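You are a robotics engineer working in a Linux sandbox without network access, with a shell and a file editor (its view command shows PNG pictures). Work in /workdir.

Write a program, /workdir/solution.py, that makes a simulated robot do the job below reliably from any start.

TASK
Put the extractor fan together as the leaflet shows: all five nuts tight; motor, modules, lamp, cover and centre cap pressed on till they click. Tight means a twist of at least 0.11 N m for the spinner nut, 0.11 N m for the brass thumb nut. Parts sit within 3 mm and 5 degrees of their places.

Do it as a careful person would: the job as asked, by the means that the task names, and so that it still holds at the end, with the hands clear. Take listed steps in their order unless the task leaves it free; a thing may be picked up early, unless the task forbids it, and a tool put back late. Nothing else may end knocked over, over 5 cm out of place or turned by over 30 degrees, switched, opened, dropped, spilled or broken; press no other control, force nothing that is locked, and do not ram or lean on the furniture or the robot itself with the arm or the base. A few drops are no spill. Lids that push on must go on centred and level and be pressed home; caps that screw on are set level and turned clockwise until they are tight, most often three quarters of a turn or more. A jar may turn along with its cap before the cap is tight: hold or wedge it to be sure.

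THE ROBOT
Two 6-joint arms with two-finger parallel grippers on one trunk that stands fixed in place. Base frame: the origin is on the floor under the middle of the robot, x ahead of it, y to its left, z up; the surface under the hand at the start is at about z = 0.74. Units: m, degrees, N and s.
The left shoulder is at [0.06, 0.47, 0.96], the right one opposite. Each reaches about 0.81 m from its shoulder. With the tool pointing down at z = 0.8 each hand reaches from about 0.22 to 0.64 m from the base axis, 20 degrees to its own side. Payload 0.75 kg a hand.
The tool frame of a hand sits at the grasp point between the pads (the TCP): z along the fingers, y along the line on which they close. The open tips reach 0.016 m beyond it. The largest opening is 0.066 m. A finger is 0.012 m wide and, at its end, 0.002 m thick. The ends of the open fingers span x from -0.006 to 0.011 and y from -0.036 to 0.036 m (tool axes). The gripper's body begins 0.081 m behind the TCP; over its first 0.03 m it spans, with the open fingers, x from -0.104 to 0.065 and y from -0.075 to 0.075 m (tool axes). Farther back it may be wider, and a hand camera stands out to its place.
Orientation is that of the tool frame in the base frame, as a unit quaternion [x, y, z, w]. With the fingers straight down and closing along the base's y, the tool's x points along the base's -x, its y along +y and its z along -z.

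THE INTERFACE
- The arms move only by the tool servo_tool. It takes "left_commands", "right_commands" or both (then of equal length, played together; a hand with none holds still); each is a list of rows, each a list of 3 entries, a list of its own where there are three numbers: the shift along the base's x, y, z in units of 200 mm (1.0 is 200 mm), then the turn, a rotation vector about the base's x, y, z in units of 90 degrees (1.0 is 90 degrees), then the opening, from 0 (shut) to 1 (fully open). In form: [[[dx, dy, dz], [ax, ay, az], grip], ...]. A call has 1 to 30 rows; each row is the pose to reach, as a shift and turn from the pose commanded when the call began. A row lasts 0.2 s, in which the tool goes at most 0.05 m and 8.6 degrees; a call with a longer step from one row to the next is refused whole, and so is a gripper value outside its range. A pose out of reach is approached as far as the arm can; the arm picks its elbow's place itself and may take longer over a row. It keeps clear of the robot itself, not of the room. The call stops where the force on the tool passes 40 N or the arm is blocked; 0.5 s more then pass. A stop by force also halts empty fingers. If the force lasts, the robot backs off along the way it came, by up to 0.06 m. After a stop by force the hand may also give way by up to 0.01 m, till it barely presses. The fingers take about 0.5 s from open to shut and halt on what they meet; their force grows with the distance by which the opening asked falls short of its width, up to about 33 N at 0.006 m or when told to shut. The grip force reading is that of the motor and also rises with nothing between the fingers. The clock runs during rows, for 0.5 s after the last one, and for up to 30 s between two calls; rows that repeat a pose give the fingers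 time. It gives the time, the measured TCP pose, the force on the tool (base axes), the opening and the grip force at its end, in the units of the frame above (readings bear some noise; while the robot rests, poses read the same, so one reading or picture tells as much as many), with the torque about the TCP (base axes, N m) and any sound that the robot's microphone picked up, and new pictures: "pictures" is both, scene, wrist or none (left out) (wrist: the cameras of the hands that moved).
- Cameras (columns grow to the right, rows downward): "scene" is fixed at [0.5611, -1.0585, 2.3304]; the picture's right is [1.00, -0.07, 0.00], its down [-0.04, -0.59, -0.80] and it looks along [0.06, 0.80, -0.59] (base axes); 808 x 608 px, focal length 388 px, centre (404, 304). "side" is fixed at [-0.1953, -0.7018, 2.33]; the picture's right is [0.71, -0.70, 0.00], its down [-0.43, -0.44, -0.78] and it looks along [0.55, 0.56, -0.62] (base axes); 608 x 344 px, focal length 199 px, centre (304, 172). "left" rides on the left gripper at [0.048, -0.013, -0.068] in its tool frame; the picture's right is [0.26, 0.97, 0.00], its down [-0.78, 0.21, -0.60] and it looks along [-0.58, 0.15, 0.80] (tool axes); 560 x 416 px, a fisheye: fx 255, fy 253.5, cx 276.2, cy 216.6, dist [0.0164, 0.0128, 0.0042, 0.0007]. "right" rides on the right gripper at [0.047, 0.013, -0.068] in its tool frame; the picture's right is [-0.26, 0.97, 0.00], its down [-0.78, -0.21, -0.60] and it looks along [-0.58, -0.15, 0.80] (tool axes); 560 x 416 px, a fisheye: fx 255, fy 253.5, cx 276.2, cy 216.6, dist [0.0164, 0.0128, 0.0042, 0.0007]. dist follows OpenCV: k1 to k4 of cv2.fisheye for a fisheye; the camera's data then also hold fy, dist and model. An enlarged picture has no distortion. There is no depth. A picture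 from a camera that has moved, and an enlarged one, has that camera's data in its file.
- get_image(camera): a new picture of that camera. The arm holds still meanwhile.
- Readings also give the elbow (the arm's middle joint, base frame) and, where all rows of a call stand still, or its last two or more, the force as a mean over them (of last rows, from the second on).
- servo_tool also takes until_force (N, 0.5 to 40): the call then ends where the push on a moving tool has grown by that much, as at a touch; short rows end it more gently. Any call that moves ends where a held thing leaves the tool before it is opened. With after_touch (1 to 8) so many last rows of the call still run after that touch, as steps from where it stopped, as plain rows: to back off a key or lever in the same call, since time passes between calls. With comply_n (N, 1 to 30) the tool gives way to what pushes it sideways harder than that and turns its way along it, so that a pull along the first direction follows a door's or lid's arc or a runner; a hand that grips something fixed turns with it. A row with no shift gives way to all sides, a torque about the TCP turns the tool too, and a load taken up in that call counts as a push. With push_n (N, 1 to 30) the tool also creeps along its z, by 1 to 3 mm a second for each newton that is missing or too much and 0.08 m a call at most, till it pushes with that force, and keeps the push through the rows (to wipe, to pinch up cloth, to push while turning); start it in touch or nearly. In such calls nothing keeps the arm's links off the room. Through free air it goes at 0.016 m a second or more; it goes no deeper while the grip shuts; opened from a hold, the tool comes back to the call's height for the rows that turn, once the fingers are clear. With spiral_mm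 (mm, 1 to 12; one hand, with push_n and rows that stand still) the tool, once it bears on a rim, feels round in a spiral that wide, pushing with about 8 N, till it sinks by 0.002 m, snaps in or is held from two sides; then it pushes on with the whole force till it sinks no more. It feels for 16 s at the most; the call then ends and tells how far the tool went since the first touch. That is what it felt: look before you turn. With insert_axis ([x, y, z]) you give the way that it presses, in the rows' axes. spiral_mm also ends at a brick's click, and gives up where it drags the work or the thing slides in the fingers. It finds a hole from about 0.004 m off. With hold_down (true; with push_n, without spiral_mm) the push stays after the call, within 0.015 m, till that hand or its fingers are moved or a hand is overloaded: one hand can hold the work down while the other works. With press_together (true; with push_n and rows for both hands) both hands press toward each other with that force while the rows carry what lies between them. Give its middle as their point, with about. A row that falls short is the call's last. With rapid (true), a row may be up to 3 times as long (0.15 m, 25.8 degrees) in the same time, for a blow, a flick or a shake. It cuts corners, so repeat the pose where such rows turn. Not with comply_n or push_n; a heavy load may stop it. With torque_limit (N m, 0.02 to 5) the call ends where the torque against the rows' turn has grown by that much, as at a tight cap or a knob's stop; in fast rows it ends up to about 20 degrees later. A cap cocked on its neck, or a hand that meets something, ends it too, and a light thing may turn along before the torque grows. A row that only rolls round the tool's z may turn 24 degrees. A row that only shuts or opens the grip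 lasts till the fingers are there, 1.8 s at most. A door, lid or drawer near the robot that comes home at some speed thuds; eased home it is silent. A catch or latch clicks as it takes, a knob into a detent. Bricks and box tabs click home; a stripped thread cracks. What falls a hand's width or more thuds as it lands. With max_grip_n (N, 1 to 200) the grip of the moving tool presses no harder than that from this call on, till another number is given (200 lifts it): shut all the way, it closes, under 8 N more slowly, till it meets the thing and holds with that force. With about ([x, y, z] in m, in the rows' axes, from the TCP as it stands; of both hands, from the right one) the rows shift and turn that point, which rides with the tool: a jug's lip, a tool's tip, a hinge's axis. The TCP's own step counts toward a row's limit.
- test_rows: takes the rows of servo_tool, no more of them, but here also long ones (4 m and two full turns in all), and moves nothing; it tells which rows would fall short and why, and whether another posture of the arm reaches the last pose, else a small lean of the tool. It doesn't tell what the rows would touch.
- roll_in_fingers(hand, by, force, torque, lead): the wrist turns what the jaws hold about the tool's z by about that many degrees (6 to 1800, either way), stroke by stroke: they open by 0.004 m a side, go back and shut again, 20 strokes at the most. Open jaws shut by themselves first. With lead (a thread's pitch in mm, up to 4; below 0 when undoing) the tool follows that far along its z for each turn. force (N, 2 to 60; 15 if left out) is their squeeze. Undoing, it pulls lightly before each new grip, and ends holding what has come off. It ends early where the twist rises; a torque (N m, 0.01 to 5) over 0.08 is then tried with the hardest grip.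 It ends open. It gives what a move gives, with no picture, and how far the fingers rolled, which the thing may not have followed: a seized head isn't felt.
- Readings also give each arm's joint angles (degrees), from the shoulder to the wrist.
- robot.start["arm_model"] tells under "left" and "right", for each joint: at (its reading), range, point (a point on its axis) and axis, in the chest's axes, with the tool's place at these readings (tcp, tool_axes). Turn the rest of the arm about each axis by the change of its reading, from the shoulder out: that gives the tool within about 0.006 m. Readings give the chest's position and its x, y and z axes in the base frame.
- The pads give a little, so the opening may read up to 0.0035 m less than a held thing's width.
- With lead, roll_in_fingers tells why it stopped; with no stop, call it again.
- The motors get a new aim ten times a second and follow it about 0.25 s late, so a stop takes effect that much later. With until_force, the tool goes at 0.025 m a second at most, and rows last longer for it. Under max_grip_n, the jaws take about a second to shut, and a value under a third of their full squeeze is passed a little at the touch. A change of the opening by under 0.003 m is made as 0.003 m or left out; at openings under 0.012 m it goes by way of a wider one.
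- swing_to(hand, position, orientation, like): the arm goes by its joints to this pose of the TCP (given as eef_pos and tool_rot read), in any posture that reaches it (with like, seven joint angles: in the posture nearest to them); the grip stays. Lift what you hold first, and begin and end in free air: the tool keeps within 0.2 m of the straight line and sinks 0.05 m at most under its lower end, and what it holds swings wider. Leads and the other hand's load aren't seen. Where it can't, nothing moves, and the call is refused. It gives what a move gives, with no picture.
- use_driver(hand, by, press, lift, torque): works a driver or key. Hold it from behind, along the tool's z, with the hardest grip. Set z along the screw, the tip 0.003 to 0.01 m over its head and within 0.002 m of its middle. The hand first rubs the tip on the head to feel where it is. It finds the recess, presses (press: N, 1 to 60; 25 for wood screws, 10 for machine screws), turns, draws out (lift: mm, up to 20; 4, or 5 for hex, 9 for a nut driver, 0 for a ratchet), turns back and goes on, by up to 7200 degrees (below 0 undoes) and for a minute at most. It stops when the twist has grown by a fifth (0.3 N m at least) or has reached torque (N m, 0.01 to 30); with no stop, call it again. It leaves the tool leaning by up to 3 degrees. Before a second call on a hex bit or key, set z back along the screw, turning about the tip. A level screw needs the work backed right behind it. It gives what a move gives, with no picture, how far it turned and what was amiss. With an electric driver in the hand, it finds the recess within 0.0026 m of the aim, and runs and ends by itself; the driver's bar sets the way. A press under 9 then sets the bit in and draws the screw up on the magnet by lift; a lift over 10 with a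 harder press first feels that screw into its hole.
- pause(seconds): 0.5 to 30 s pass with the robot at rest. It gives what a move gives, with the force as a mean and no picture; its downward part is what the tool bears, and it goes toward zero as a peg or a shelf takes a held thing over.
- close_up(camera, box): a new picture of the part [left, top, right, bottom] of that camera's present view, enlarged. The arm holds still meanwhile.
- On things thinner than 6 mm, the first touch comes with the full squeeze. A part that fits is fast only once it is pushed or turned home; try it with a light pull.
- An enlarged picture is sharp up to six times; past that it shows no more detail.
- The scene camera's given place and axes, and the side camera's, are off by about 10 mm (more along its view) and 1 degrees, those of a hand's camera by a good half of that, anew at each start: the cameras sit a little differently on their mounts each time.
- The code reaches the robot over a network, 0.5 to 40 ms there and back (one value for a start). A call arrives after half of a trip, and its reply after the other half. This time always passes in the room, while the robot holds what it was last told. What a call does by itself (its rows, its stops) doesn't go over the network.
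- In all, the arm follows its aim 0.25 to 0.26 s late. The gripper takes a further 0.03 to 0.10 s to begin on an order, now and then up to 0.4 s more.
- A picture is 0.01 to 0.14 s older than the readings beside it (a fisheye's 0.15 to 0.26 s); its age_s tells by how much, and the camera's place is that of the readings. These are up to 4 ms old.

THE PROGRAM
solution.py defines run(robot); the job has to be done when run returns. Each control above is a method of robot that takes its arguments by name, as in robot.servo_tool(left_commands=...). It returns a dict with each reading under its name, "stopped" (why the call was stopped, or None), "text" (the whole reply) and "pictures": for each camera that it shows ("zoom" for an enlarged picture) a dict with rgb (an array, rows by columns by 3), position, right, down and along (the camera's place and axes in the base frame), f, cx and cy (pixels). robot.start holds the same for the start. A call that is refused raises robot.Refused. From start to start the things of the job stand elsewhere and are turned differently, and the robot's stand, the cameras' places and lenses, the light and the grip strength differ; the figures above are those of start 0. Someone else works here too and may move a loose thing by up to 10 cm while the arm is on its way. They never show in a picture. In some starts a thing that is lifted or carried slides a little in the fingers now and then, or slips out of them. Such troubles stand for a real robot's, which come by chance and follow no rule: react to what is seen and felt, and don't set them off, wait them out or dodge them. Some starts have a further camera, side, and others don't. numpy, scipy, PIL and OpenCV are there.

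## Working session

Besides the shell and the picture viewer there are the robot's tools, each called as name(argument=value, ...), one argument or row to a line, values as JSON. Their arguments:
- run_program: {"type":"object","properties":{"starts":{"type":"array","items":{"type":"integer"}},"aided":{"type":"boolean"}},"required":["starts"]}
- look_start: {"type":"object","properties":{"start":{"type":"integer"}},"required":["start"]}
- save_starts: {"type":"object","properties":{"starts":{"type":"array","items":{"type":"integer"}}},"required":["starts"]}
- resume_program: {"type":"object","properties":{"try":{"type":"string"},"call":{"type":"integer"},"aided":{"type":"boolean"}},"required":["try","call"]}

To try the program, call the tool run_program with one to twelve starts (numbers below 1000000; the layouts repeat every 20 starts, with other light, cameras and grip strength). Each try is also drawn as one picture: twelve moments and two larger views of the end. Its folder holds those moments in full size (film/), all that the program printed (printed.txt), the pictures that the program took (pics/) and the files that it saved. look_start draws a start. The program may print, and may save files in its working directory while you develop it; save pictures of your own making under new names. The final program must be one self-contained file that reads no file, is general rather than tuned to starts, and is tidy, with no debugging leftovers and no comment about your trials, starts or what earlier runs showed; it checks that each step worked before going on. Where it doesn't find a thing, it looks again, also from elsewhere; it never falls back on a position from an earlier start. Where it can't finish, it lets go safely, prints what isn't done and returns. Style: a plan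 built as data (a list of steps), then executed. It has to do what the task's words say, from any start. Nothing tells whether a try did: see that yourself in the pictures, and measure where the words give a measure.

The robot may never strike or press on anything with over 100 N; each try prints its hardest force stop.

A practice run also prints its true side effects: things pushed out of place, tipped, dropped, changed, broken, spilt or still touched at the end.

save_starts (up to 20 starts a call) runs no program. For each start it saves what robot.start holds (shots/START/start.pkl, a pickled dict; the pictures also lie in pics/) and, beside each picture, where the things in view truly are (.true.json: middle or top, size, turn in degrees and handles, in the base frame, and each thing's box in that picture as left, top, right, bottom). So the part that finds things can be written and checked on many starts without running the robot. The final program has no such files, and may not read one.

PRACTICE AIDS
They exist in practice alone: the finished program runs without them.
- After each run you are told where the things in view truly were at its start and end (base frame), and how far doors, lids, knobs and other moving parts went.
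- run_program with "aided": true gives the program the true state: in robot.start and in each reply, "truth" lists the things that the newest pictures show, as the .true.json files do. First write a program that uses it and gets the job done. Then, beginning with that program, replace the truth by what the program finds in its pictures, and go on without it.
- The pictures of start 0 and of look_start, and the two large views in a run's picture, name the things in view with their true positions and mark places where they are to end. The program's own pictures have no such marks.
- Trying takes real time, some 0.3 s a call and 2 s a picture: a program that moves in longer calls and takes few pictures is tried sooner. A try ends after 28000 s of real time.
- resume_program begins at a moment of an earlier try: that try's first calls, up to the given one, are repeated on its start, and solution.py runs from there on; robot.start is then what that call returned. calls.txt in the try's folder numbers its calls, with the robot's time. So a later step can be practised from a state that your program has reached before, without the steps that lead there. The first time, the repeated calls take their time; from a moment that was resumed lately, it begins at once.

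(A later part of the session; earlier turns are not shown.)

```bash
cd /workdir; sed -n 1,330p src/s8_fitter.py
```

```text
# ------------------------------------------------------------------------------------ fitting

@dataclass
class Thread:
    pitch: float
    span: float         # how far above its seat the nut takes the thread
    torque: float       # N m


@dataclass(eq=False)
class Fitting:
    """How one part goes on the housing."""
    kind: Kind
    seat: np.ndarray    # in the housing's frame
    entry: float        # how far above its seat the part first meets what takes it
    inside: float       # below which height above its seat it has surely found its way in
    clicks: bool = False
    thread: Thread = None
    hover: float = 22.0

    def steepest_grasp(self):
        return (21 if self.clicks or self.kind is GRILLE else 1 if self.thread else 11) * DEG


@dataclass
class Hold:
    """A planned grasp, and the pose in which the part is to be put down again if it cannot go on from there."""
    arm: Arm
    tool: np.ndarray
    width: float
    relay: np.ndarray = None


HARDEST_PRESS = 32.0                    # N
RELAY_COST, NO_HANDOVER = 1.2, 7.0      # costs of putting a part down on its way, and of there being no spot for it
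STROKE = 160 * DEG                      # a stroke on a nut turns the wrist from -STROKE to STROKE
TORQUE_MET, SLIPPED = "the torque grew", "left the tool"    # the robot's words for these stops


def off_plate(housings, points):
    """For each pose of the housing, how far each point lies outside its base plate."""
    return length(np.clip(np.abs(apply(inverse(housings), points)[..., :2]) - PLATE, 0, None))


class Fitter(Bench):
    """Moves the housing and the parts."""

    def __init__(self, robot, fittings):
        super().__init__(robot, [fitting.kind for fitting in fittings])
        self.to_do = list(fittings)

    def _free_spots(self, terrain):
        """Points on the table and on the mats with level room around them."""
        spots = lattice(np.arange(self.front() + 28, 560, 20), np.arange(-560, 561, 20), [0.0])
        spots[:, 2] = terrain.height(spots)
        return spots[terrain.level_spots(spots, 38)]

    def _handover_costs(self, housings):
        """For each pose of the housing, the cost of passing a part to the other hand by way of the table."""
        spots = self._free_spots(self.terrain(HOUSING))
        costs = RELAY_COST + sum(reach_costs(arm, spots) for arm in self.arms)
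        spots, costs = spots[np.isfinite(costs)], costs[np.isfinite(costs)]
        return np.where(off_plate(housings, spots) > 55, costs, NO_HANDOVER).min(1, initial=NO_HANDOVER)

    def _work_costs(self, housings, fittings):
        """For each pose of the housing, the cost of the fittings; also the part that is best for the first of them."""
        handover, chosen = self._handover_costs(housings), {}
        corners = apply(housings, lattice([-1, 1], [-1, 1], [0]) * [*PLATE, 0])
        total = np.clip(self.front() - 15 - corners[..., 0].min(1), 0, None) / 5
        for kind in {fitting.kind for fitting in fittings}:
            seats = np.array([fitting.seat for fitting in fittings if fitting.kind is kind])
            points = (housings @ (seats @ move(z=kind.tips + 3))[:, None])[..., :3, 3]
            reach = {arm: reach_costs(arm, points) for arm in self.arms}
            crowding = np.square(np.clip(apply(inverse(self.leaflet[1]), points)[..., 0] + 220, 0, None) / 50)
            crowding *= self.leaflet[0] is LEAFLET
            table = {}
            for part in self.parts:
                if part.kind is kind and not part.done:
                    own = self.holder(part) or part.pose is not None and self.nearest_arm(part.pose[:3, 3])
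                    costs = np.min([reach[arm] + handover * (own not in (arm, False)) for arm in self.arms], axis=0)
                    table[part] = np.minimum(costs, 20) + crowding
            orders = list(permutations(table, len(seats)))
            costs = np.array([sum(table[part][index] for index, part in enumerate(order)) for order in orders])
            total, chosen[kind] = total + costs.min(0), orders[costs[:, 0].argmin()][0]
        return total, chosen[fittings[0].kind]

    def bring_housing(self, count=None, shunned=()):
        """Slides the housing to where the arms reach the next fittings' seats well, and away from shunned poses."""
        for _ in range(5):
            others = self.terrain(HOUSING)
            poses, distances, way_to = self._slides(others)
            costs = self._work_costs(poses, self.to_do[:count])[0] + distances / 500 + 0.5 * (distances > 0)
            costs += 0.2 * self._work_costs(poses, self.to_do)[0] if count else 0
            costs += sum(6 * likeness(pose, poses) for pose in shunned)
            for part in self.loose():
                costs += 0.6 * np.clip(1 - (off_plate(poses, part.pose[None, :3, 3])[:, 0] - part.kind.core) / 35, 0, 1)
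            if not distances[costs.argmin()]:
                return
            drag = self._plan_drag(way_to(costs.argmin()), others)
            if drag:
                self._drag(*drag)
            else:
                shunned = [*shunned, poses[costs.argmin()]]

    def _clashes(self, poses, terrain, margin):
        """For each pose of the housing, how much of its plate, with a margin, is on other things or off the table."""
        half = PLATE + margin
        plate = lattice(spread(-half[0], half[0], 9), spread(-half[1], half[1], 9), [0])
        rim = apply(poses, plate[(np.abs(plate[:, :2]) > half - 1).any(1)])
        covered = off_plate(poses, np.reshape([part.pose[:3, 3] for part in self.loose()], (-1, 3))) == 0
        overhang = np.clip(self.front() + margin - 19 - rim[..., 0], 0, None)
        return (terrain.height(rim) > TABLE + 2).sum(1) + overhang.sum(1) / 10 + 10 * covered.sum(1)

    def _slides(self, terrain):
        """The poses that the housing can be slid to, how far off they are, and a function that gives the way to one."""
        here = on_table(self.housing)
        axes = [np.union1d(np.arange(0, low - now, -15), np.arange(0, high - now, 15)) for now, low, high in
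                ((here[0, 3], min(280, here[0, 3] - 1), 520), (here[1, 3], -330, 330))] + [around(36)]
        nodes = lattice(*axes)
        poses = move(nodes[:, 0], nodes[:, 1]) @ here @ turn("z", nodes[:, 2])
        grid = np.arange(len(nodes)).reshape([len(axis) for axis in axes])
        beside = np.array([np.roll(grid, step, (0, 1, 2)).ravel() for step in lattice(*[[-1, 0, 1]] * 3) if step.any()])
        changes = nodes[beside] - nodes
        cramped, clashes = (self._clashes(poses, terrain, margin) for margin in (14, 3))
        steps = np.hypot(length(changes[..., :2]), 110 * wrapped(changes[..., 2]))
        allowed = (clashes <= clashes[beside]) & (length(changes[..., :2]) < 25)
        steps *= np.where(allowed, np.where(cramped, 6, 1), np.inf)
        distances = np.where(length(nodes) == 0, 0, np.inf)
        for _ in range(45):
            distances = np.minimum(distances, (distances[beside] + steps).min(0))
        reached = np.flatnonzero(np.isfinite(distances))

        def way_to(index):
            way = [reached[index]]
            while distances[way[-1]] > 0:
                way.append(beside[(distances[beside[:, way[-1]]] + steps[:, way[-1]]).argmin(), way[-1]])
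            x, y, angle = nodes[way[::-1]].T
            way = np.pad(np.repeat(np.c_[x, y, np.unwrap(angle)], 2, axis=0), ((3, 3), (0, 0)), "edge")
            x, y, angle = np.mean([way[k:len(way) - 4 + k] for k in range(5)], axis=0).T
            return move(x, y) @ here @ turn("z", angle)

        return poses[reached], distances[reached], way_to

    def _holds_on_housing(self, arm, terrain):
        """Tool poses in the housing's frame, widths and costs, for holds on the duct's wall or on the cover."""
        cover = next((part for part in self.parts if part.kind is COVER and part.seat is not None), None)
        if cover:
            poses, width = cover.seat @ grasps_of(COVER).poses, COVER.widths[0]
        else:
            angle, side, pitch = lattice(around(18), [-90 * DEG, 90 * DEG], np.arange(-30, 31, 10) * DEG).T
            wall = move(DUCT_X, 0, 50) @ turn("z", angle) @ move(51.65)
            poses, width = wall @ turn("z", side) @ turn("y", pitch) @ FROM_ABOVE, 3.5
        costs = hand_costs(arm, self.housing @ poses, width + GAP_TO_TAKE + 4, terrain)
        costs += lean(DOWN @ poses) + length(poses[:, :2, 3]) / 100
        return poses[np.isfinite(costs)], width, costs[np.isfinite(costs)]

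    def _plan_drag(self, way, terrain):
        """The best hold for sliding the housing along a way, or along the most of it; None if there is none."""
        options = []
        for arm in self.arms:
            poses, width, costs = self._holds_on_housing(arm, self.terrain())
            for pose, cost in zip(poses, costs):
                tools = way @ pose
                joints = arm.solve(tools)
                steps = strain(joints) + 0.3 * strain(arm.solve(tools @ move(z=-50)))
                steps[1:][np.abs(np.diff(joints, axis=0)).max(1) > 20 * DEG] = np.inf
                steps[terrain.room(tools, 20, wide=True) < 8] = np.inf
                rest = np.arange(len(way))[::-1]
                totals = cost + np.maximum.accumulate(steps) + 3 * (rest > 0) + 0.3 * rest
                if totals.argmin() > 3 and np.isfinite(totals.min()):
                    options.append((totals.min(), (arm, pose, width, way[:totals.argmin() + 1])))
        return min(options, key=lambda option: option[0])[1] if options else None

    def _drag(self, arm, hold, width, way):
        self.use(arm).grip = WIDEST
        travel(arm, self.housing @ hold @ move(z=-STANDOFF - 20), self.terrain())
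        view = self.look(arm, (self.housing @ hold)[:3, 3], 110, without=HOUSING)
        if self.measure_housing(view) and length(self.housing[:3, 3] - way[0, :3, 3]) < 15:
            grab(arm, self.housing @ hold, width)
            try:
                arm.follow(arm.solve(move(z=2) @ way[1:] @ hold))
            finally:
                self.housing = on_table(arm.tool() @ inverse(hold))
                let_go(arm, width + 6)
        arm.grip = WIDEST
        self.find_housing(arm)

    def _seat_costs(self, arm, fitting, holds, widths, terrain):
        """The costs of the hand at a fitting's seat, for each heading of the part and each hold, with those seats."""
        seats = fitting.seat @ (ALL_ROUND if fitting.kind is IMPELLER else fitting.kind.spins)
        openings = np.tile(widths + GAP_TO_LET_GO, len(seats))
        costs = hand_costs(arm, products(self.housing @ seats, holds), openings, terrain, -1.0)
        return costs.reshape(len(seats), -1), seats

    def _servers(self, fitting):
        """The arms that get to a fitting's seat, holding the part in any way that will do."""
        grasps, terrain = grasps_of(fitting.kind), self.terrain()
        direct = np.abs(grasps.pitches) < fitting.steepest_grasp()
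        holds, widths = grasps.poses[direct], grasps.widths[direct]
        return [arm for arm in self.arms
                if np.isfinite(self._seat_costs(arm, fitting, holds, widths, terrain)[0]).any()]

    def _plan_hold(self, part, fitting, relays):
        """The best grasp with which a part can go on, else one to put it down in a better way, else None."""
        grasps, terrain = grasps_of(part.kind), self.terrain(part)
        tools = part.pose @ grasps.poses
        families = np.c_[grasps.pitches, grasps.lifts, grasps.widths]
        picks, least, best = [], np.inf, None
        for arm in self.arms:
            costs = hand_costs(arm, tools, grasps.widths + GAP_TO_TAKE, terrain) + 0.4 * (grasps.lifts / 2) ** 4
            costs += 0.5 * effort(arm, tools) + np.square(lean(DOWN @ tools))
            costs += sum(2 * likeness(mishap, tools) for mishap in part.mishaps)
            for family in np.unique(families[np.isfinite(costs)], axis=0):
                index = np.where((families == family).all(1), costs, np.inf).argmin()
                picks.append((costs[index], arm, index))
            costs += np.where(np.abs(grasps.pitches) < fitting.steepest_grasp(), 1.5 * np.abs(grasps.pitches), np.inf)
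            direct = np.argsort(costs)[:min(np.isfinite(costs).sum(), 60 + 120 * relays)]
            if len(direct):
                at_seat, _ = self._seat_costs(arm, fitting, grasps.poses[direct], grasps.widths[direct], terrain)
                costs = costs[direct] + at_seat.min(0)
                if costs.min() < least:
                    index = direct[costs.argmin()]
                    least, best = costs.min(), Hold(arm, tools[index], grasps.widths[index])
        detour = RELAY_COST + 2 + 4 * relays
        for rest in part.kind.rests:
            if least < (np.inf if rest else detour):
                break
            servers = self._servers(fitting)
            for pick, arm, index in sorted(picks, key=lambda entry: entry[0]):
                if pick + detour < least:
                    hold, width = grasps.poses[index], grasps.widths[index]
                    cost, relay = self._plan_relay(arm, servers, fitting, hold, width, rest, terrain)
                    if cost + pick + detour < least:
                        least, best = cost + pick + detour, Hold(arm, tools[index], width, relay)
        return best

    def _plan_relay(self, arm, takers, fitting, hold, width, rest, terrain):
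        """The cost and pose of the best way to put a held part down at a lean, to take it better from there.

        An upright part is to be taken from above by one of the takers, any other by the same hand at a slant that
        turns it.
        """
        kind = fitting.kind
        below = np.arctan2(hold[1, 2], hold[0, 2])
        attitude = turn("y", rest) @ turn("z", (wrapped(below, np.pi / 2) if kind.symmetry else 0) - below)
        attitude = move(z=-apply(attitude, kind.hull)[:, 2].min()) @ attitude
        tilt = lean(DOWN @ attitude @ hold)
        if tilt > 55 * DEG:
            return np.inf, None
        spots = self._free_spots(terrain)
        middle = kind.middle(attitude)
        frames = products(move(*spots.T), turn("z", around(12)))
        poses = frames @ move(-middle[0], -middle[1]) @ attitude
        slant = turn("y", 45 * DEG if rest else 0)
        onward = frames @ move(z=middle[2] + 2) @ slant @ turn("z", [[0], [np.pi]]) @ FROM_ABOVE
        seat = (self.housing @ fitting.seat @ move(z=kind.tips + 3))[:3, 3]
        cramped = terrain.gap(poses, kind.hull, wide=True) < -1 if kind.radius > 25 else False
        best = (np.inf, None)
        for taker in [arm] if rest else takers:
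            costs = strain(taker.solve(onward)).min(0) + 0.3 * effort(arm, poses @ hold) + tilt ** 2
            costs += np.repeat(reach_costs(taker, spots) + length(spots - seat) / 500, 12)
            costs += np.where(cramped, np.inf, 0 if rest else min(reach_costs(taker, seat), 9))
            order = np.argsort(costs)[:min(np.isfinite(costs).sum(), 400)]
            costs = costs[order] + hand_costs(arm, poses[order] @ hold, width + GAP_TO_LET_GO, terrain)
            costs += np.min([hand_costs(taker, tools[order], kind.widths[0] + GAP_TO_TAKE, terrain)
                             for tools in onward], axis=0)
            if len(order) and costs.min() < best[0]:
                best = (costs.min(), poses[order[costs.argmin()]])
        return best

    def _fitting_of(self, part):
        return next(fitting for fitting in self.to_do if fitting.kind is part.kind)

    def _find(self, part):
        if part.lost:
            self.find_parts()
        if part.lost:
            raise Trouble(f"the {part.kind.name} was not found")

    def _take(self, part):
        """Gets a part into a hand that can put it on, by way of the table if it must be turned or passed across."""
        looks, relays, inspected = 0, 0, False
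        for _ in range(24):
            if part.lost:
                self._find(part)
                looks, inspected = 0, False
            end_unknown = part.kind.mark and part.lying() and not inspected
            hold = None if end_unknown else self._plan_hold(part, self._fitting_of(part), relays)
            if hold is None and not inspected:
                self.inspect(part)
                inspected = True
                continue
            if hold is None:
                self.doubt(part)
                raise Stuck(f"no hand can take the {part.kind.name}")
            if hold.relay is not None and relays > 3:
                break
            arm = self.use(hold.arm)
            away = inverse(hold.tool @ move(z=-STANDOFF)) @ arm.tool()
            in_front = length(away[:3, 3]) <= 14 and length(to_vector(away)[3:]) <= (12 if looks < 3 else 25) * DEG
            try:
                if not (looks and in_front):
                    arm.grip, looks = WIDEST, looks + 1
                    travel(arm, hold.tool @ move(z=-STANDOFF), self.terrain())
                    self.measure_loose(arm, part)
                    continue
                grab(arm, hold.tool, hold.width)
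            except Trouble:
                part.mishaps += (hold.tool,)
                if len(part.mishaps) > 1:
                    self.doubt(part)
                raise
            x, _, z = (inverse(arm.tool()) @ hold.tool @ PAD)[:3, 3] - PAD[:3, 3]
            arm.load = (part, move(x, 0, z) @ inverse(hold.tool) @ part.pose)
            if hold.relay is None:
                return arm
            self._put_down(arm, hold.relay)
            looks, relays, inspected = 0, relays + 1, True
        raise Stuck(f"the {part.kind.name} could not be taken")

    def _carry(self, arm, goal):
        """Takes the held part to a tool pose."""
        width = arm.width()
        travel(arm, goal, self.terrain())
        if arm.width() < width - 4:
            raise Trouble(f"the {arm.load[0].kind.name} slipped out")

    def _put_down(self, arm, pose):
        part, held = arm.load
        goal = pose @ inverse(held)
```

```bash
cd /workdir; sed -n 330,620p src/s8_fitter.py
```

```text
        goal = pose @ inverse(held)
        self._carry(arm, move(z=16) @ goal)
        glide(arm, move(z=5) @ goal, 5.0)
        descend(arm, goal, PAD, arm.touch_force() - 1, 2.0)
        part.pose = move(*(arm.tool() @ held - pose)[:2, 3]) @ pose
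        let_go(arm, arm.width() + 2)

    def _put_aside(self, arm):
        """Puts the held part down on a free spot."""
        part, held = arm.load
        fitting, terrain = self._fitting_of(part), self.terrain()
        for rest in part.kind.rests:
            _, pose = self._plan_relay(arm, self.arms, fitting, inverse(held), arm.width(), rest, terrain)
            if pose is not None:
                return self._put_down(self.use(arm), pose)
        raise Trouble(f"there is no room to put the {part.kind.name} down")

    def _make_room(self, part):
        """Moves the next loose part away, if it leaves the fingers little room around a part; tells whether it did."""
        gaps = {other: length(other.kind.middle(other.pose)[:2] - part.kind.middle(part.pose)[:2]) - other.kind.radius
                for other in self.loose() if other is not part}
        crowded = min(gaps.values(), default=np.inf) < part.kind.radius + 15
        if crowded:
            self._put_aside(self._take(min(gaps, key=gaps.get)))
        return crowded

    def _offer(self, arm, fitting):
        """Brings the held part over its seat and measures both; gives the seat, turned as the part will go in."""
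        for _ in range(4):
            hold = inverse(arm.load[1])
            costs, seats = self._seat_costs(arm, fitting, hold[None], np.array([arm.width()]), self.terrain())
            tools = move(z=fitting.entry + fitting.hover) @ self.housing @ seats @ hold
            costs = costs[:, 0] + effort(arm, tools)
            if fitting.thread:
                costs += 3 * (arm.solve(tools)[:, 5] + STROKE)
            if np.isinf(costs.min()):
                self._put_aside(arm)
                raise Trouble(f"the {arm.name} hand cannot put the {fitting.kind.name} on as it holds it")
            seat = seats[costs.argmin()]
            self._carry(arm, tools[costs.argmin()])
            if not self.measure_held(arm):
                self.find_housing(arm)
            elif length((inverse(self.housing @ seat) @ arm.tool() @ arm.load[1])[:2, 3]) < 9:
                break
        else:
            raise Trouble("the housing was not seen under the part")
        held = arm.load[1]
        centred = length(fitting.kind.middle(held)[:2] - [0.7, 0]) < 2.7 and 0.5 < held[2, 3] - FINGERTIP < 8
        if lean(DOWN @ held) > fitting.steepest_grasp() + 6 * DEG or fitting.thread and not centred:
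            self._put_aside(arm)
            raise Trouble(f"the {fitting.kind.name} was not straight in the fingers")
        if fitting.thread:
            arm.load = (arm.load[0], move(*fitting.kind.middle(held)) @ DOWN @ turn("z", heading(DOWN @ held))
                        @ move(z=-fitting.kind.waist))
        if fitting.kind.symmetry in (0, IMPELLER.symmetry):
            seat = seat @ turn("z", heading(inverse(self.housing @ seat) @ arm.tool() @ arm.load[1]))
        return seat

    def _height(self, arm, seat):
        """How far the held part is above its seat."""
        return (inverse(self.housing @ seat) @ arm.tool() @ arm.load[1])[2, 3]

    def _insert(self, arm, fitting, seat):
        """Lowers the held part into what takes it, feeling for the way in if it stops at the entry."""
        held = arm.load[1]
        goal = self.housing @ seat @ inverse(held)
        glide(arm, move(z=fitting.entry + 11) @ goal, 5.0)
        force = arm.touch_force()
        settle(arm, move(z=fitting.entry + 0.5) @ goal, held, 0.7, 2.5)
        descend(arm, move(z=max(fitting.entry - 12, 0)) @ goal, held, force, 2.0)
        for spirals_left in (2, 1, 0):
            if fitting.inside < self._height(arm, seat) < fitting.entry - 3:
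                descend(arm, goal, held, force, 7.0)
            if self._height(arm, seat) < fitting.inside or not spirals_left:
                return
            arm.feel_round(8, 3)

    def _press(self, arm):
        """Presses harder and harder until there is a click."""
        for _ in range(16):
            if self.link.clicked or arm.push() > HARDEST_PRESS:
                return
            arm.bear_down(3.0)

    def _press_with_tips(self, arm, part):
        """Presses a part that sits in its place with the fingertips."""
        kind = part.kind
        arm.grip = float(np.clip(kind.widths[0] - 8, 6, 24))
        top = kind.shape.skin[length(kind.shape.skin[:, :2]) > arm.grip / 2, 2].max()
        tip = move(3, 0, FINGERTIP)
        spins = turn("z", around(4 if kind.symmetry else 12))
        poses = self.housing @ part.seat @ move(z=top) @ spins @ DOWN @ inverse(tip)
        costs = effort(arm, poses)
        if np.isinf(costs.min()):
            raise Trouble(f"the {arm.name} hand cannot press the {kind.name}")
        goal = poses[costs.argmin()]
        travel(arm, move(z=30) @ goal, self.terrain())
        glide(arm, move(z=12) @ goal, 5.0)
        descend(arm, goal, tip, arm.touch_force(), 3.0)
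        self._press(arm)
        glide(arm, move(z=50) @ arm.tool())

    def _regrip(self, arm, fitting, height, inset):
        """Opens the fingers around a nut on its thread, winds the hand back, and grips it inset from the roll axis."""
        def goal():
            pose = self.housing @ fitting.seat @ move(z=height + fitting.kind.tips + 3) @ DOWN
            return pose @ turn("z", heading(inverse(pose) @ arm.tool())) @ inverse(PAD @ move(inset))

        width = fitting.kind.widths[0]
        if arm.width() < width + 3:
            arm.relax()
            arm.set_grip(width + GAP_TO_LET_GO, rest=0)
        centre(arm, goal(), 3.0)
        arm.roll(-STROKE)
        self.measure_housing(self.look(arm, goal()[:3, 3], 75, without=HOUSING), pivot=fitting.seat)
        centre(arm, goal(), 1.3)
        arm.set_grip(width - 8, rest=1)
        if not grips(arm, width):
            raise Trouble(f"the {fitting.kind.name} was not there to be gripped again")

    @staticmethod
    def _twist(arm, angle, step, torque):
        """Turns the hand to an angle, bearing down so that the housing does not turn along; gives the stop, if any."""
        arm.relax(push=11)
        try:
            arm.roll(angle, step, torque)
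        except Trouble as trouble:
            for stop in (TORQUE_MET, SLIPPED):
                if stop in str(trouble):
                    return stop
            raise
        return None

    def _screw(self, arm, fitting, part, height):
        """Turns the nut between the fingers down from a height, stroke by stroke and then tight, and lets it go."""
        thread, snug, firm_twists = fitting.thread, height < 1, 0
        for stroke in range(1, int(height / thread.pitch) + 12):
            if not arm.load:
                self._regrip(arm, fitting, height, 3.0 if snug else 1.5)
            if snug:
                stop = self._twist(arm, arm.aim[5] + 48 * DEG, 8 * DEG, thread.torque)
                firm = arm.reading("moment")[2] > thread.torque + 0.03
                firm_twists += firm
                if stop is TORQUE_MET or firm_twists == 3:
                    return let_go(arm, fitting.kind.widths[0] + 2)
                snug = firm or stop is SLIPPED
            else:
                snug = self._twist(arm, STROKE, None, 0.08) is not None
                height = max(height - thread.pitch * STROKE / np.pi, 0)
            if arm.load and self._height(arm, fitting.seat) > fitting.inside:
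                if snug or stroke > 2:
                    raise Trouble(f"the {fitting.kind.name} did not take the thread")
                arm.roll(-STROKE)
                height = thread.span
                continue
            arm.load, part.seat = None, fitting.seat
        raise Trouble(f"the {fitting.kind.name} did not get tight")

    def _screw_on(self, arm, fitting, part, height):
        """Goes to a nut that stands on its thread at a height, and turns it down."""
        poses = self.housing @ part.seat @ move(z=height + part.kind.tips + 3) @ ALL_ROUND @ FROM_ABOVE
        goal = poses[np.abs(arm.solve(poses)[:, 5] + STROKE - 15 * DEG).argmin()]
        travel(arm, goal @ move(z=-STANDOFF), self.terrain())
        approach(arm, goal, part.kind.widths[0])
        self._screw(arm, fitting, part, height)

    def _put_on(self, arm, fitting, part):
        """Puts the held part on, presses or screws it home, and lets it go."""
        seat = self._offer(arm, fitting)
        self.link.clicked = False
        self._insert(arm, fitting, seat)
        if fitting.thread:
            if self._height(arm, seat) < 2.5:
                self.measure_held(arm)
            if self._height(arm, seat) < 1.5:
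                self._put_aside(arm)
                part.pose = part.kind.flipped(part.pose)
                raise Trouble(f"the {fitting.kind.name} slid over the thread, so it is the wrong way up")
            self.housing = move(*0.7 * (arm.tool() @ arm.load[1] - self.housing @ seat)[:2, 3]) @ self.housing
            return self._screw(arm, fitting, part, fitting.thread.span)
        if fitting.clicks:
            self._press(arm)
        if not self.link.clicked and self._height(arm, seat) > fitting.inside + (0 if fitting.clicks else 1):
            raise Trouble(f"the {fitting.kind.name} did not go in")
        part.seat = seat
        let_go(arm, fitting.kind.widths[0] if fitting.kind is not TIMER else 0)

    def _see_seated(self, fitting, part, arm):
        """Makes sure that a part on the housing is in its place; gives the arm that looked and the pose that it saw."""
        seen = part.seat
        for bearing in (None, 30, -30):
            if bearing is not None:
                place = (self.housing @ part.seat)[:3, 3]
                arm = self.use(min(self.arms, key=lambda arm: min(reach_costs(arm, place), 99)))
                arm.grip = WIDEST
                self.find_housing(arm)
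                middle = part.kind.middle(self.housing @ part.seat)
                go_to_view(arm, self.terrain(), middle, 140 + part.kind.radius, bearing, 22)
            pose = self.measure_seated(arm, part, fitting.entry) if arm else None
            if pose is not None:
                seen, off = pose, inverse(part.seat) @ pose
                turned = part.kind is GRILLE and abs(heading(off)) > 3 * DEG
                if length(off[:2, 3]) < 2.8 and off[2, 3] < fitting.inside + 0.3 and lean(off) < 8 * DEG and not turned:
                    return arm, pose
        self._unseat(part, seen)
        raise Trouble(f"the {part.kind.name} is not in its place")

    def _unseat(self, part, pose):
        """Counts a part as loose again, at a pose in the housing's frame."""
        part.pose, part.seat = self.housing @ pose, None

    def fit_part(self, fitting):
        """Carries out a fitting and makes sure that it worked, trying again in whatever way is called for."""
        part = self._work_costs(self.housing[None], [other for other in self.to_do if other.kind is fitting.kind])[1]
        self.link.clicked, shunned = False, []
        for attempt in range(8):
            try:
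                for arm in self.arms:
                    if arm.load and (arm.load[0] is not part or attempt % 3 == 2):
                        self._put_aside(arm)
                arm = None if part.seat is not None else self.holder(part) or self._fetch(fitting, part, shunned)
                if arm:
                    self._put_on(arm, fitting, part)
                self._make_fast(fitting, part, arm)
                self.to_do.remove(fitting)
                part.done = True
                return
            except Trouble as trouble:
                print(f"{fitting.kind.name}: {trouble}; trying again")
                shunned += [self.housing] * (isinstance(trouble, Stuck) or attempt == 4)
                self._recover(fitting)
        raise Trouble(f"the {fitting.kind.name} could not be fitted")

    def _fetch(self, fitting, part, shunned):
        """Gets a part into a hand, first moving the housing if that helps or if it stands at a shunned pose."""
        self._find(part)
        if shunned and self._make_room(part):
            shunned.pop()
        if shunned or self._work_costs(self.housing[None], [fitting])[0][0] > 4:
            self.bring_housing(1, shunned)
        if not self._servers(fitting):
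            raise Stuck(f"no hand gets to the place of the {fitting.kind.name}")
        return self._take(part)

    def _make_fast(self, fitting, part, arm):
        """Sees to it that a part on the housing is all the way home; the arm, if any, has just put it on."""
        if fitting.clicks:
            if not self.link.clicked:
                arm, pose = self._see_seated(fitting, part, arm)
                self._press_with_tips(arm, part)
                if not self.link.clicked:
                    self._unseat(part, pose)
                    raise Trouble(f"the {fitting.kind.name} does not click")
            return
        for _ in range(3):
            tightened = arm is not None
            arm, pose = self._see_seated(fitting, part, arm)
            height = max(pose[2, 3] - part.seat[2, 3], 0)
            if not fitting.thread or tightened and height < 2.0:
                return
            self._screw_on(arm, fitting, part, height)
        raise Trouble(f"the {fitting.kind.name} does not go all the way home")

    def _recover(self, fitting):
        """Gets the hands free after a trouble; a part that has left the fingers is looked for at its seat or below."""
        for arm in self.arms:
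            if arm.load and (self.link.clicked or arm.width() < 0.5 * min(filter(None, arm.load[0].kind.widths))):
                part, held = arm.load
                arm.load, part.pose = None, arm.tool() @ held
                if length((part.pose - self.housing @ fitting.seat)[:2, 3]) < 12:
                    part.seat = fitting.seat @ turn("z", heading(inverse(self.housing) @ part.pose))
                else:
                    part.lost = True
            if arm.tool()[2, 3] > TABLE + 170:
                continue
            try:
                if arm.load:
                    glide(arm, move(z=30) @ arm.tool())
                else:
                    let_go(arm, arm.width() + 2)
            except Trouble as trouble:
                print(f"while getting clear: {trouble}")

    def clear_hand(self, side):
        """Puts down what a hand still holds and takes the hand away."""
        arm = self.arms[side]
        if arm.load:
            self._put_aside(arm)
        park(arm, self.high_terrain())
```

```bash
cd /workdir; sed -n 345,386p runs/059_start124/log.txt | cut -c1-200
```

```text
 691 1054   loose thumb nut 0.75 (other way 0.41) [ 587.5 -171.2  741.1] L0 h-0 moved [-0.6  1.9  1.6]
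 691 1054   hold right pitch 20 lean 20 w 20.0 relay [361.4  40.  740.3] L0 h30 0.5s
 697 1060    settle True [-0.  -0.2 -0.9] F 3.5 n 5
 698 1062   grab miss [-0.1 -0.2 -0.4] w 18.9
 708 1074    descend [-0.7 -1.6 -0.1] F 10.7/9.8 n 8
 710 1077   hold left pitch 0 lean 0 w 20.0  0.1s
 713 1087   loose thumb nut 0.66 (other way 0.37) [360.9  41.3 739.9] L0 h-0 moved [-1.1 -0.3 -0.4]
 713 1087   hold left pitch 0 lean 0 w 20.0  0.1s
 717 1092    settle True [ 0.1  0.3 -1.1] F 3.6 n 3
 718 1093   grab miss [ 0.8 -1.2 -0.2] w 18.9
 720 1097   housing 0.55 [-1.5 -0.2 -0. ] [-0.1 -0.  -0.6]
 720 1097   held 0.65 [ 1.3 -0.3 20.2] L0.7 slid [-0.2 -0.3  0. ] [ 0.5  0.4 -0. ] w 18.9
 725 1102    settle True [ 0.  -0.2  0.1] F 1.7 n 4
 731 1108    descend [-0.4  1.5 -4. ] F 10.2/9.5 n 6
 731 1108   inserted [-1.  -1.1  4. ] L0 h0
 733 1112    roll None 159 [-1.2  0.5  3.4] F 5.6 M 0.07 w 18.3
 737 1117   housing 0.59 [-8.3 -4.6  0. ] [ 0. -0.  8.]
 738 1119    centre [-2.9  2.9 -2.9] -> [-0.7  0.8 -1.1] n 1
 741 1125    roll None 160 [-0.9  0.7  3.4] F 3.5 M 0.03 w 18.3
 745 1131   housing 0.61 [ 6.1  2.9 -0. ] [-0.   0.  -6.3]
 748 1134    centre [-1.7  2.1 -2.2] -> [ 0.3  0.1 -0.4] n 3
 751 1142    roll None 159 [-3.2  0.8  2.4] F 2.7 M 0.11 w 18.6
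 755 1147   housing 0.58 [-5.9 -1.7  0. ] [ 0.  -0.   4.1]
 757 1150    centre [-1.   1.6 -1.7] -> [ 0.9 -0.8  0.6] n 2
 760 1156    roll None 159 [-6.3  1.1  0.2] F 7.4 M 0.09 w 18.3
 764 1162   housing 0.60 [ 3.5  2.  -0.1] [ 0.  -0.  -5.6]
 765 1163    centre [ 0.8  1.5 -0.9] -> [-0.4 -0.   0.2] n 1
 768 1170    roll None 159 [-1.9  0.4  0.2] F 4.4 M 0.08 w 18.3
 772 1176   housing 0.58 [-1.1  0.3  0.1] [-0.   0.   0.7]
 774 1178    centre [-0.7  2.5 -0.5] -> [-0.4  0.1 -0.4] n 2
 777 1184    roll None 159 [-2.5  0.2 -0. ] F 7.1 M 0.07 w 18.3
 781 1188    centre [ 0.2 -0.4 -1.4] -> [-1.2  1.6 -1. ] n 2
 783 1191   housing 0.57 [-4.4 -1.3  0. ] [ 0.  -0.   3.7]
 785 1194    centre [ 0.5  1.3 -0.5] -> [-0.4  0.6  0.4] n 2
 788 1200    > servo_tool  stopped in row 14 (left hand): the torque grew by the amount asked; the commanded pose is now the measured one
 789 1200    roll the torque grew 90 [-2.5 -0.3 -0.9] F -2.8 M 0.11 w 18.6
 793 1206   housing 0.56 [-1.   0.4  0. ] [ 0. -0.  0.]
 795 1208    centre [-1.7  4.3 -1.1] -> [-1.   0.7 -0.1] n 2
 798 1212    roll None -113 [-0.1  4.4 -0.7] F 1.5 M 0.28 w 19.2
 802 1215   housing 0.60 [ 3.5  0.3 -0.1] [-0.  -0.  -2.8]
 804 1218    centre [-2.5 -1.6 -0.2] -> [-0.6 -0.2 -0.4] n 2
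 807 1223    roll None -112 [-1.   4.5 -0.5] F 6.5 M 0.12 w 19.2
```

```bash
cd /workdir; dev/b.sh; grep -n "harness\|pickle\|open(\|PROVOKE\|truth" solution.py; wc solution.py; cp solution.py /tmp/final_060.py; sed -n 1,214p src/s4_arm.py
```

```text
  2409  14670 120207 solution.py
# -------------------------------------------------------------------------------------- arms

UPPER_ARM, ELBOW_SET, FOREARM, HAND = 300.0, 60.0, 300.0, 199.8
JOINT_LOW = np.array([-120, -80, 30, -150, 16, -168]) * DEG
JOINT_HIGH = np.array([120, 66, 160, 150, 121, 168]) * DEG
WIDEST = 66.0
LEFT, RIGHT = 0, 1


def forward(joints):
    """Pose of the tool in the shoulder's frame."""
    waist, shoulder, elbow, forearm, wrist, roll = np.moveaxis(joints, -1, 0)
    return (turn("z", waist) @ turn("y", shoulder) @ move(ELBOW_SET, 0, UPPER_ARM) @ turn("y", elbow)
            @ move(z=FOREARM) @ turn("z", forearm) @ turn("y", wrist) @ turn("z", roll) @ move(z=HAND))


def backward(pose):
    """Joint angles for a tool pose in the shoulder's frame; out of reach gives a straight elbow."""
    x, y, z = np.moveaxis(pose[..., :3, 3] - HAND * pose[..., :3, 2], -1, 0)
    upper, skew = np.hypot(UPPER_ARM, ELBOW_SET), np.arctan2(ELBOW_SET, UPPER_ARM)
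    bend = np.arccos(np.clip((x * x + y * y + z * z - upper ** 2 - FOREARM ** 2) / (2 * upper * FOREARM), -1, 1))
    slant = np.arctan2(np.hypot(x, y), z) - np.arctan2(FOREARM * np.sin(bend), upper + FOREARM * np.cos(bend))
    waist = np.arctan2(y, x)
    hand = turn("y", -slant - bend) @ turn("z", -waist) @ pose
    return np.stack([waist, slant - skew, bend + skew, np.arctan2(hand[..., 1, 2], hand[..., 0, 2]),
                     lean(hand), np.arctan2(hand[..., 2, 1], -hand[..., 2, 0])], -1)


def strain(joints):
    """How awkward a posture is: 0 well inside the joints' ranges, infinite outside them."""
    room = np.minimum(joints - JOINT_LOW, JOINT_HIGH - joints) / DEG
    return np.where(room.min(-1) < 0, np.inf, np.square(np.clip(1 - room / 20, 0, 1)).sum(-1))


class Arm:
    """One arm with its gripper and camera; all poses are true ones, as far as they are calibrated."""

    SAG = np.array([0, -1.2, -0.45, 0, 0, 0]) * DEG
    PLAY = np.array([0.1, 0.85, 0.45, 0.08, 0.08, 0.08]) * DEG
    SOFTNESS = np.array([6, 1, 1.15, 3, 6, 0])

    def __init__(self, link, name):
        self.link, self.name = link, name
        self.side = 1 if name == "left" else -1
        start = link.readings
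        self.shoulder = move(*1000 * np.add(start["arm_model"][name]["point"][1], start["chest position"]))
        picture = start["pictures"][name]
        self.lens = np.array([picture["f"], picture["cx"], picture["cy"]])
        self.frame = np.array(picture["rgb"].shape[1::-1])
        camera = move(*1000 * np.array(picture["position"]))
        axes = np.array([picture["right"], picture["down"], picture["along"]]).T
        camera[:3, :3] = Rotation.from_matrix(axes).as_matrix()
        self.given_mount = inverse(self.read_pose()) @ camera
        self.errors = np.zeros(18)      # joint offsets, error of the shoulder's pose, error of the camera's mount
        self.sag = self.SAG.copy()      # command minus angle of each joint, in the middle of its play
        self.trend = np.zeros(6)        # the way that each joint moved last
        self.aim = self.joints() + self.sag
        self.neutral = np.zeros(3)      # the mats' colour in this camera
        self.grip = WIDEST
        self.load = None                # the part in the fingers and its pose in the tool frame

    def reading(self, name):
        return self.link.readings[f"{self.name}_{name}"]

    def read_pose(self):
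        pose = move(*1000 * np.array(self.reading("eef_pos")))
        pose[:3, :3] = Rotation.from_quat(self.reading("tool_rot")).as_matrix()
        return pose

    def joints(self):
        return backward(inverse(self.shoulder) @ self.read_pose())

    def width(self):
        return 1000 * self.reading("grip_width")

    def push(self):
        """The upward force on the tool, with the joints' friction in it."""
        return self.reading("wrist_force")[2]

    def touch_force(self):
        """The reading that will tell of a touch from below, judged while the hand is still free."""
        return np.clip(self.push(), 3.5, 8.0) + 6.0

    def tool(self, joints=None, errors=None):
        joints = self.joints() if joints is None else joints
        errors = self.errors if errors is None else errors
        return self.shoulder @ from_vector(errors[6:12]) @ forward(joints + errors[:6])

    def mount(self, errors=None):
        return self.given_mount @ from_vector((self.errors if errors is None else errors)[12:])

    def solve(self, poses):
        return backward(inverse(self.shoulder @ from_vector(self.errors[6:12])) @ poses) - self.errors[:6]

    def straight(self, start, end, step):
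        """Joint angles along a straight line of the tool, without its start."""
        twist = to_vector(inverse(start) @ end)
        shares = np.linspace(0, 1, int(max(length(twist[:3]) / step, length(twist[3:]) / (4 * DEG))) + 2)[1:]
        return self.solve(start @ from_vector(shares[:, None] * twist))

    def follow(self, path, rest=2):
        """Drives through joint angles, leading each joint by its sag and its play."""
        aims = []
        for joints, change in zip(path, np.diff(np.r_[[self.joints()], path], axis=0)):
            self.trend = np.where(np.abs(change) > 0.03 * DEG, np.sign(change), self.trend)
            aims.append(joints + self.sag + self.trend * self.PLAY)
        self._send(aims, rest)
        sag = self.aim - self.joints() - self.trend * self.PLAY
        self.sag = np.clip(sag, self.SAG - 1.2 * DEG, self.SAG + 1.2 * DEG)

    def nudge(self, wanted, tip):
        """A small shift and turn of a point of the hand; shoulder and elbow have too much play to be reversed."""
        joints = self.joints()
        here, moved = self.tool(joints) @ tip, self.tool(joints + 1e-5 * np.eye(6)) @ tip
        slope = np.c_[moved[:, :3, 3] - here[:3, 3], to_vector(moved @ inverse(here))[:, 3:]].T / 1e-5
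        weight = 1 / np.array([0.1, 0.1, 0.3, 1.5 * DEG, 1.5 * DEG, 0.5 * DEG])
        change = lsq_linear(np.r_[slope * weight[:, None], np.eye(6) / (2 * DEG)], np.r_[wanted * weight, np.zeros(6)],
                            ([-1, 0, 0, -1, -1, -1], 1), method="bvls").x
        trend = np.where(np.abs(change) > 0.03 * DEG, np.sign(change), self.trend)
        play, self.trend = (trend - self.trend) * self.PLAY * [1, 0.5, 0.5, 1, 1, 1], trend
        self._send([self.aim + change + play], 1)

    def _yielding(self):
        """How the joints give way when the hand is pushed up by 1 mm; as a lead it pushes with no sideways part."""
        joints = self.joints()
        levers = (self.tool(joints + 1e-5 * np.eye(6)) - self.tool(joints))[:, 2, 3] / 1e-5
        return self.SOFTNESS * levers / (self.SOFTNESS @ np.square(levers))

    def bear_down(self, depth):
        """Pushes harder on what the hand rests on, by lowering its command."""
        self._send([self.aim - depth * self._yielding()], 1)

    def relax(self, push=0.0):
        """Commands the angles that the joints have, with no lead for their play, so that only a push is left."""
        self.trend = np.zeros(6)
        self._send([self.joints() + self.sag - push * self._yielding()], 1)

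    def roll(self, angle, step=None, torque=None):
        """Turns the last joint to an angle, or until a torque is met."""
        rolls = spread(self.aim[5], angle, step)[1:] if step else [angle]
        self._send([np.r_[self.aim[:5], roll] for roll in rolls], 0, **({"torque_limit": torque} if torque else {}))

    def feel_round(self, force, radius):
        """Pushes down and feels round in a spiral for the way in."""
        row = [[0, 0, 0], [0, 0, 0], self.grip / WIDEST]
        self.link.call("servo_tool", **{f"{self.name}_commands": [row] * 3}, push_n=force, spiral_mm=radius,
                       insert_axis=[0, 0, -1])
        self.reset_aim()

    def reset_aim(self):
        """Commands the pose that holds the arm where it is, so that the commanded pose is known again."""
        self.aim, self.trend = self.joints() + self.sag, np.zeros(6)
        pose = self.shoulder @ forward(self.aim)
        self.link.call("swing_to", hand=self.name, position=(pose[:3, 3] / 1000).tolist(),
                       orientation=Rotation.from_matrix(pose[:3, :3]).as_quat().tolist(),
                       like=self.reading("joint angles"))

    def _send(self, aims, rest, **options):
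        """Turns commanded joint angles into rows of the allowed length, with rest still rows at the end."""
        steps = []
        for start, end in zip([self.aim] + aims, aims):
            ends = forward(np.array([start, end]))
            twist = to_vector(inverse(ends[0]) @ ends[1])
            only_roll = np.allclose(start[:5], end[:5], rtol=0, atol=1e-9)
            count = int(abs(end[5] - start[5]) / (22 * DEG) if only_roll
                        else max(length(twist[:3]) / 44, length(twist[3:]) / (7.6 * DEG))) + 1
            steps += list(np.linspace(start, end, count + 1)[1:])
        steps += steps[-1:] * rest
        for batch in np.array_split(steps, int(np.ceil(len(steps) / 30))):
            origin, poses = forward(self.aim), forward(batch)
            shifts = (poses[:, :3, 3] - origin[:3, 3]) / 200
            turns = to_vector(poses @ inverse(origin))[:, 3:] / (90 * DEG)
            rows = [[a.tolist(), b.tolist(), self.grip / WIDEST] for a, b in zip(shifts, turns)]
            reply = self.link.call("servo_tool", **{f"{self.name}_commands": rows}, **options)
            self.aim = batch[-1]
            if reply["stopped"] or "out of reach" in reply["text"]:
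                self.reset_aim()
                raise Trouble(f"the {self.name} hand stopped: {reply['stopped'] or 'out of reach'}")

    def set_grip(self, width, rest=2):
        self.grip = float(np.clip(width, 0, WIDEST))
        self._send([self.aim], rest)

    def look(self, point, radius):
        """A view that takes in a ball around a point."""
        tool = self.tool()
        camera = tool @ self.mount()
        x, y, z = (inverse(camera) @ np.r_[point, 1])[:3]
        focal, centre = self.lens[0], self.lens[1:]
        middle = centre + unit([x, y]) * focal * np.arctan2(np.hypot(x, y), z)
        half = np.clip(focal * np.arctan2(radius, length([x, y, z])), 36, 170)
        middle = np.clip(middle, half, self.frame - half)
        reply = self.link.call("close_up", camera=self.name, box=np.r_[middle - half, middle + half].tolist())
        return View(reply["pictures"]["zoom"], camera, [(fingers_shape(round(self.width())), tool)], self.neutral)


class Link:
    """The calls to the robot, with its latest readings."""

    def __init__(self, robot):
        self.robot = robot
        self.readings = dict(robot.start)
        self.clicked = False

    def call(self, name, **arguments):
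        try:
            reply = getattr(self.robot, name)(**arguments)
        except self.robot.Refused as refusal:
            raise Trouble(f"{name} was refused: {refusal}") from refusal
        self.readings.update({key: value for key, value in reply.items() if key != "pictures"})
        self.clicked |= any(sound in str(reply.get("heard")) for sound in ("snap", "click"))
        return reply
```

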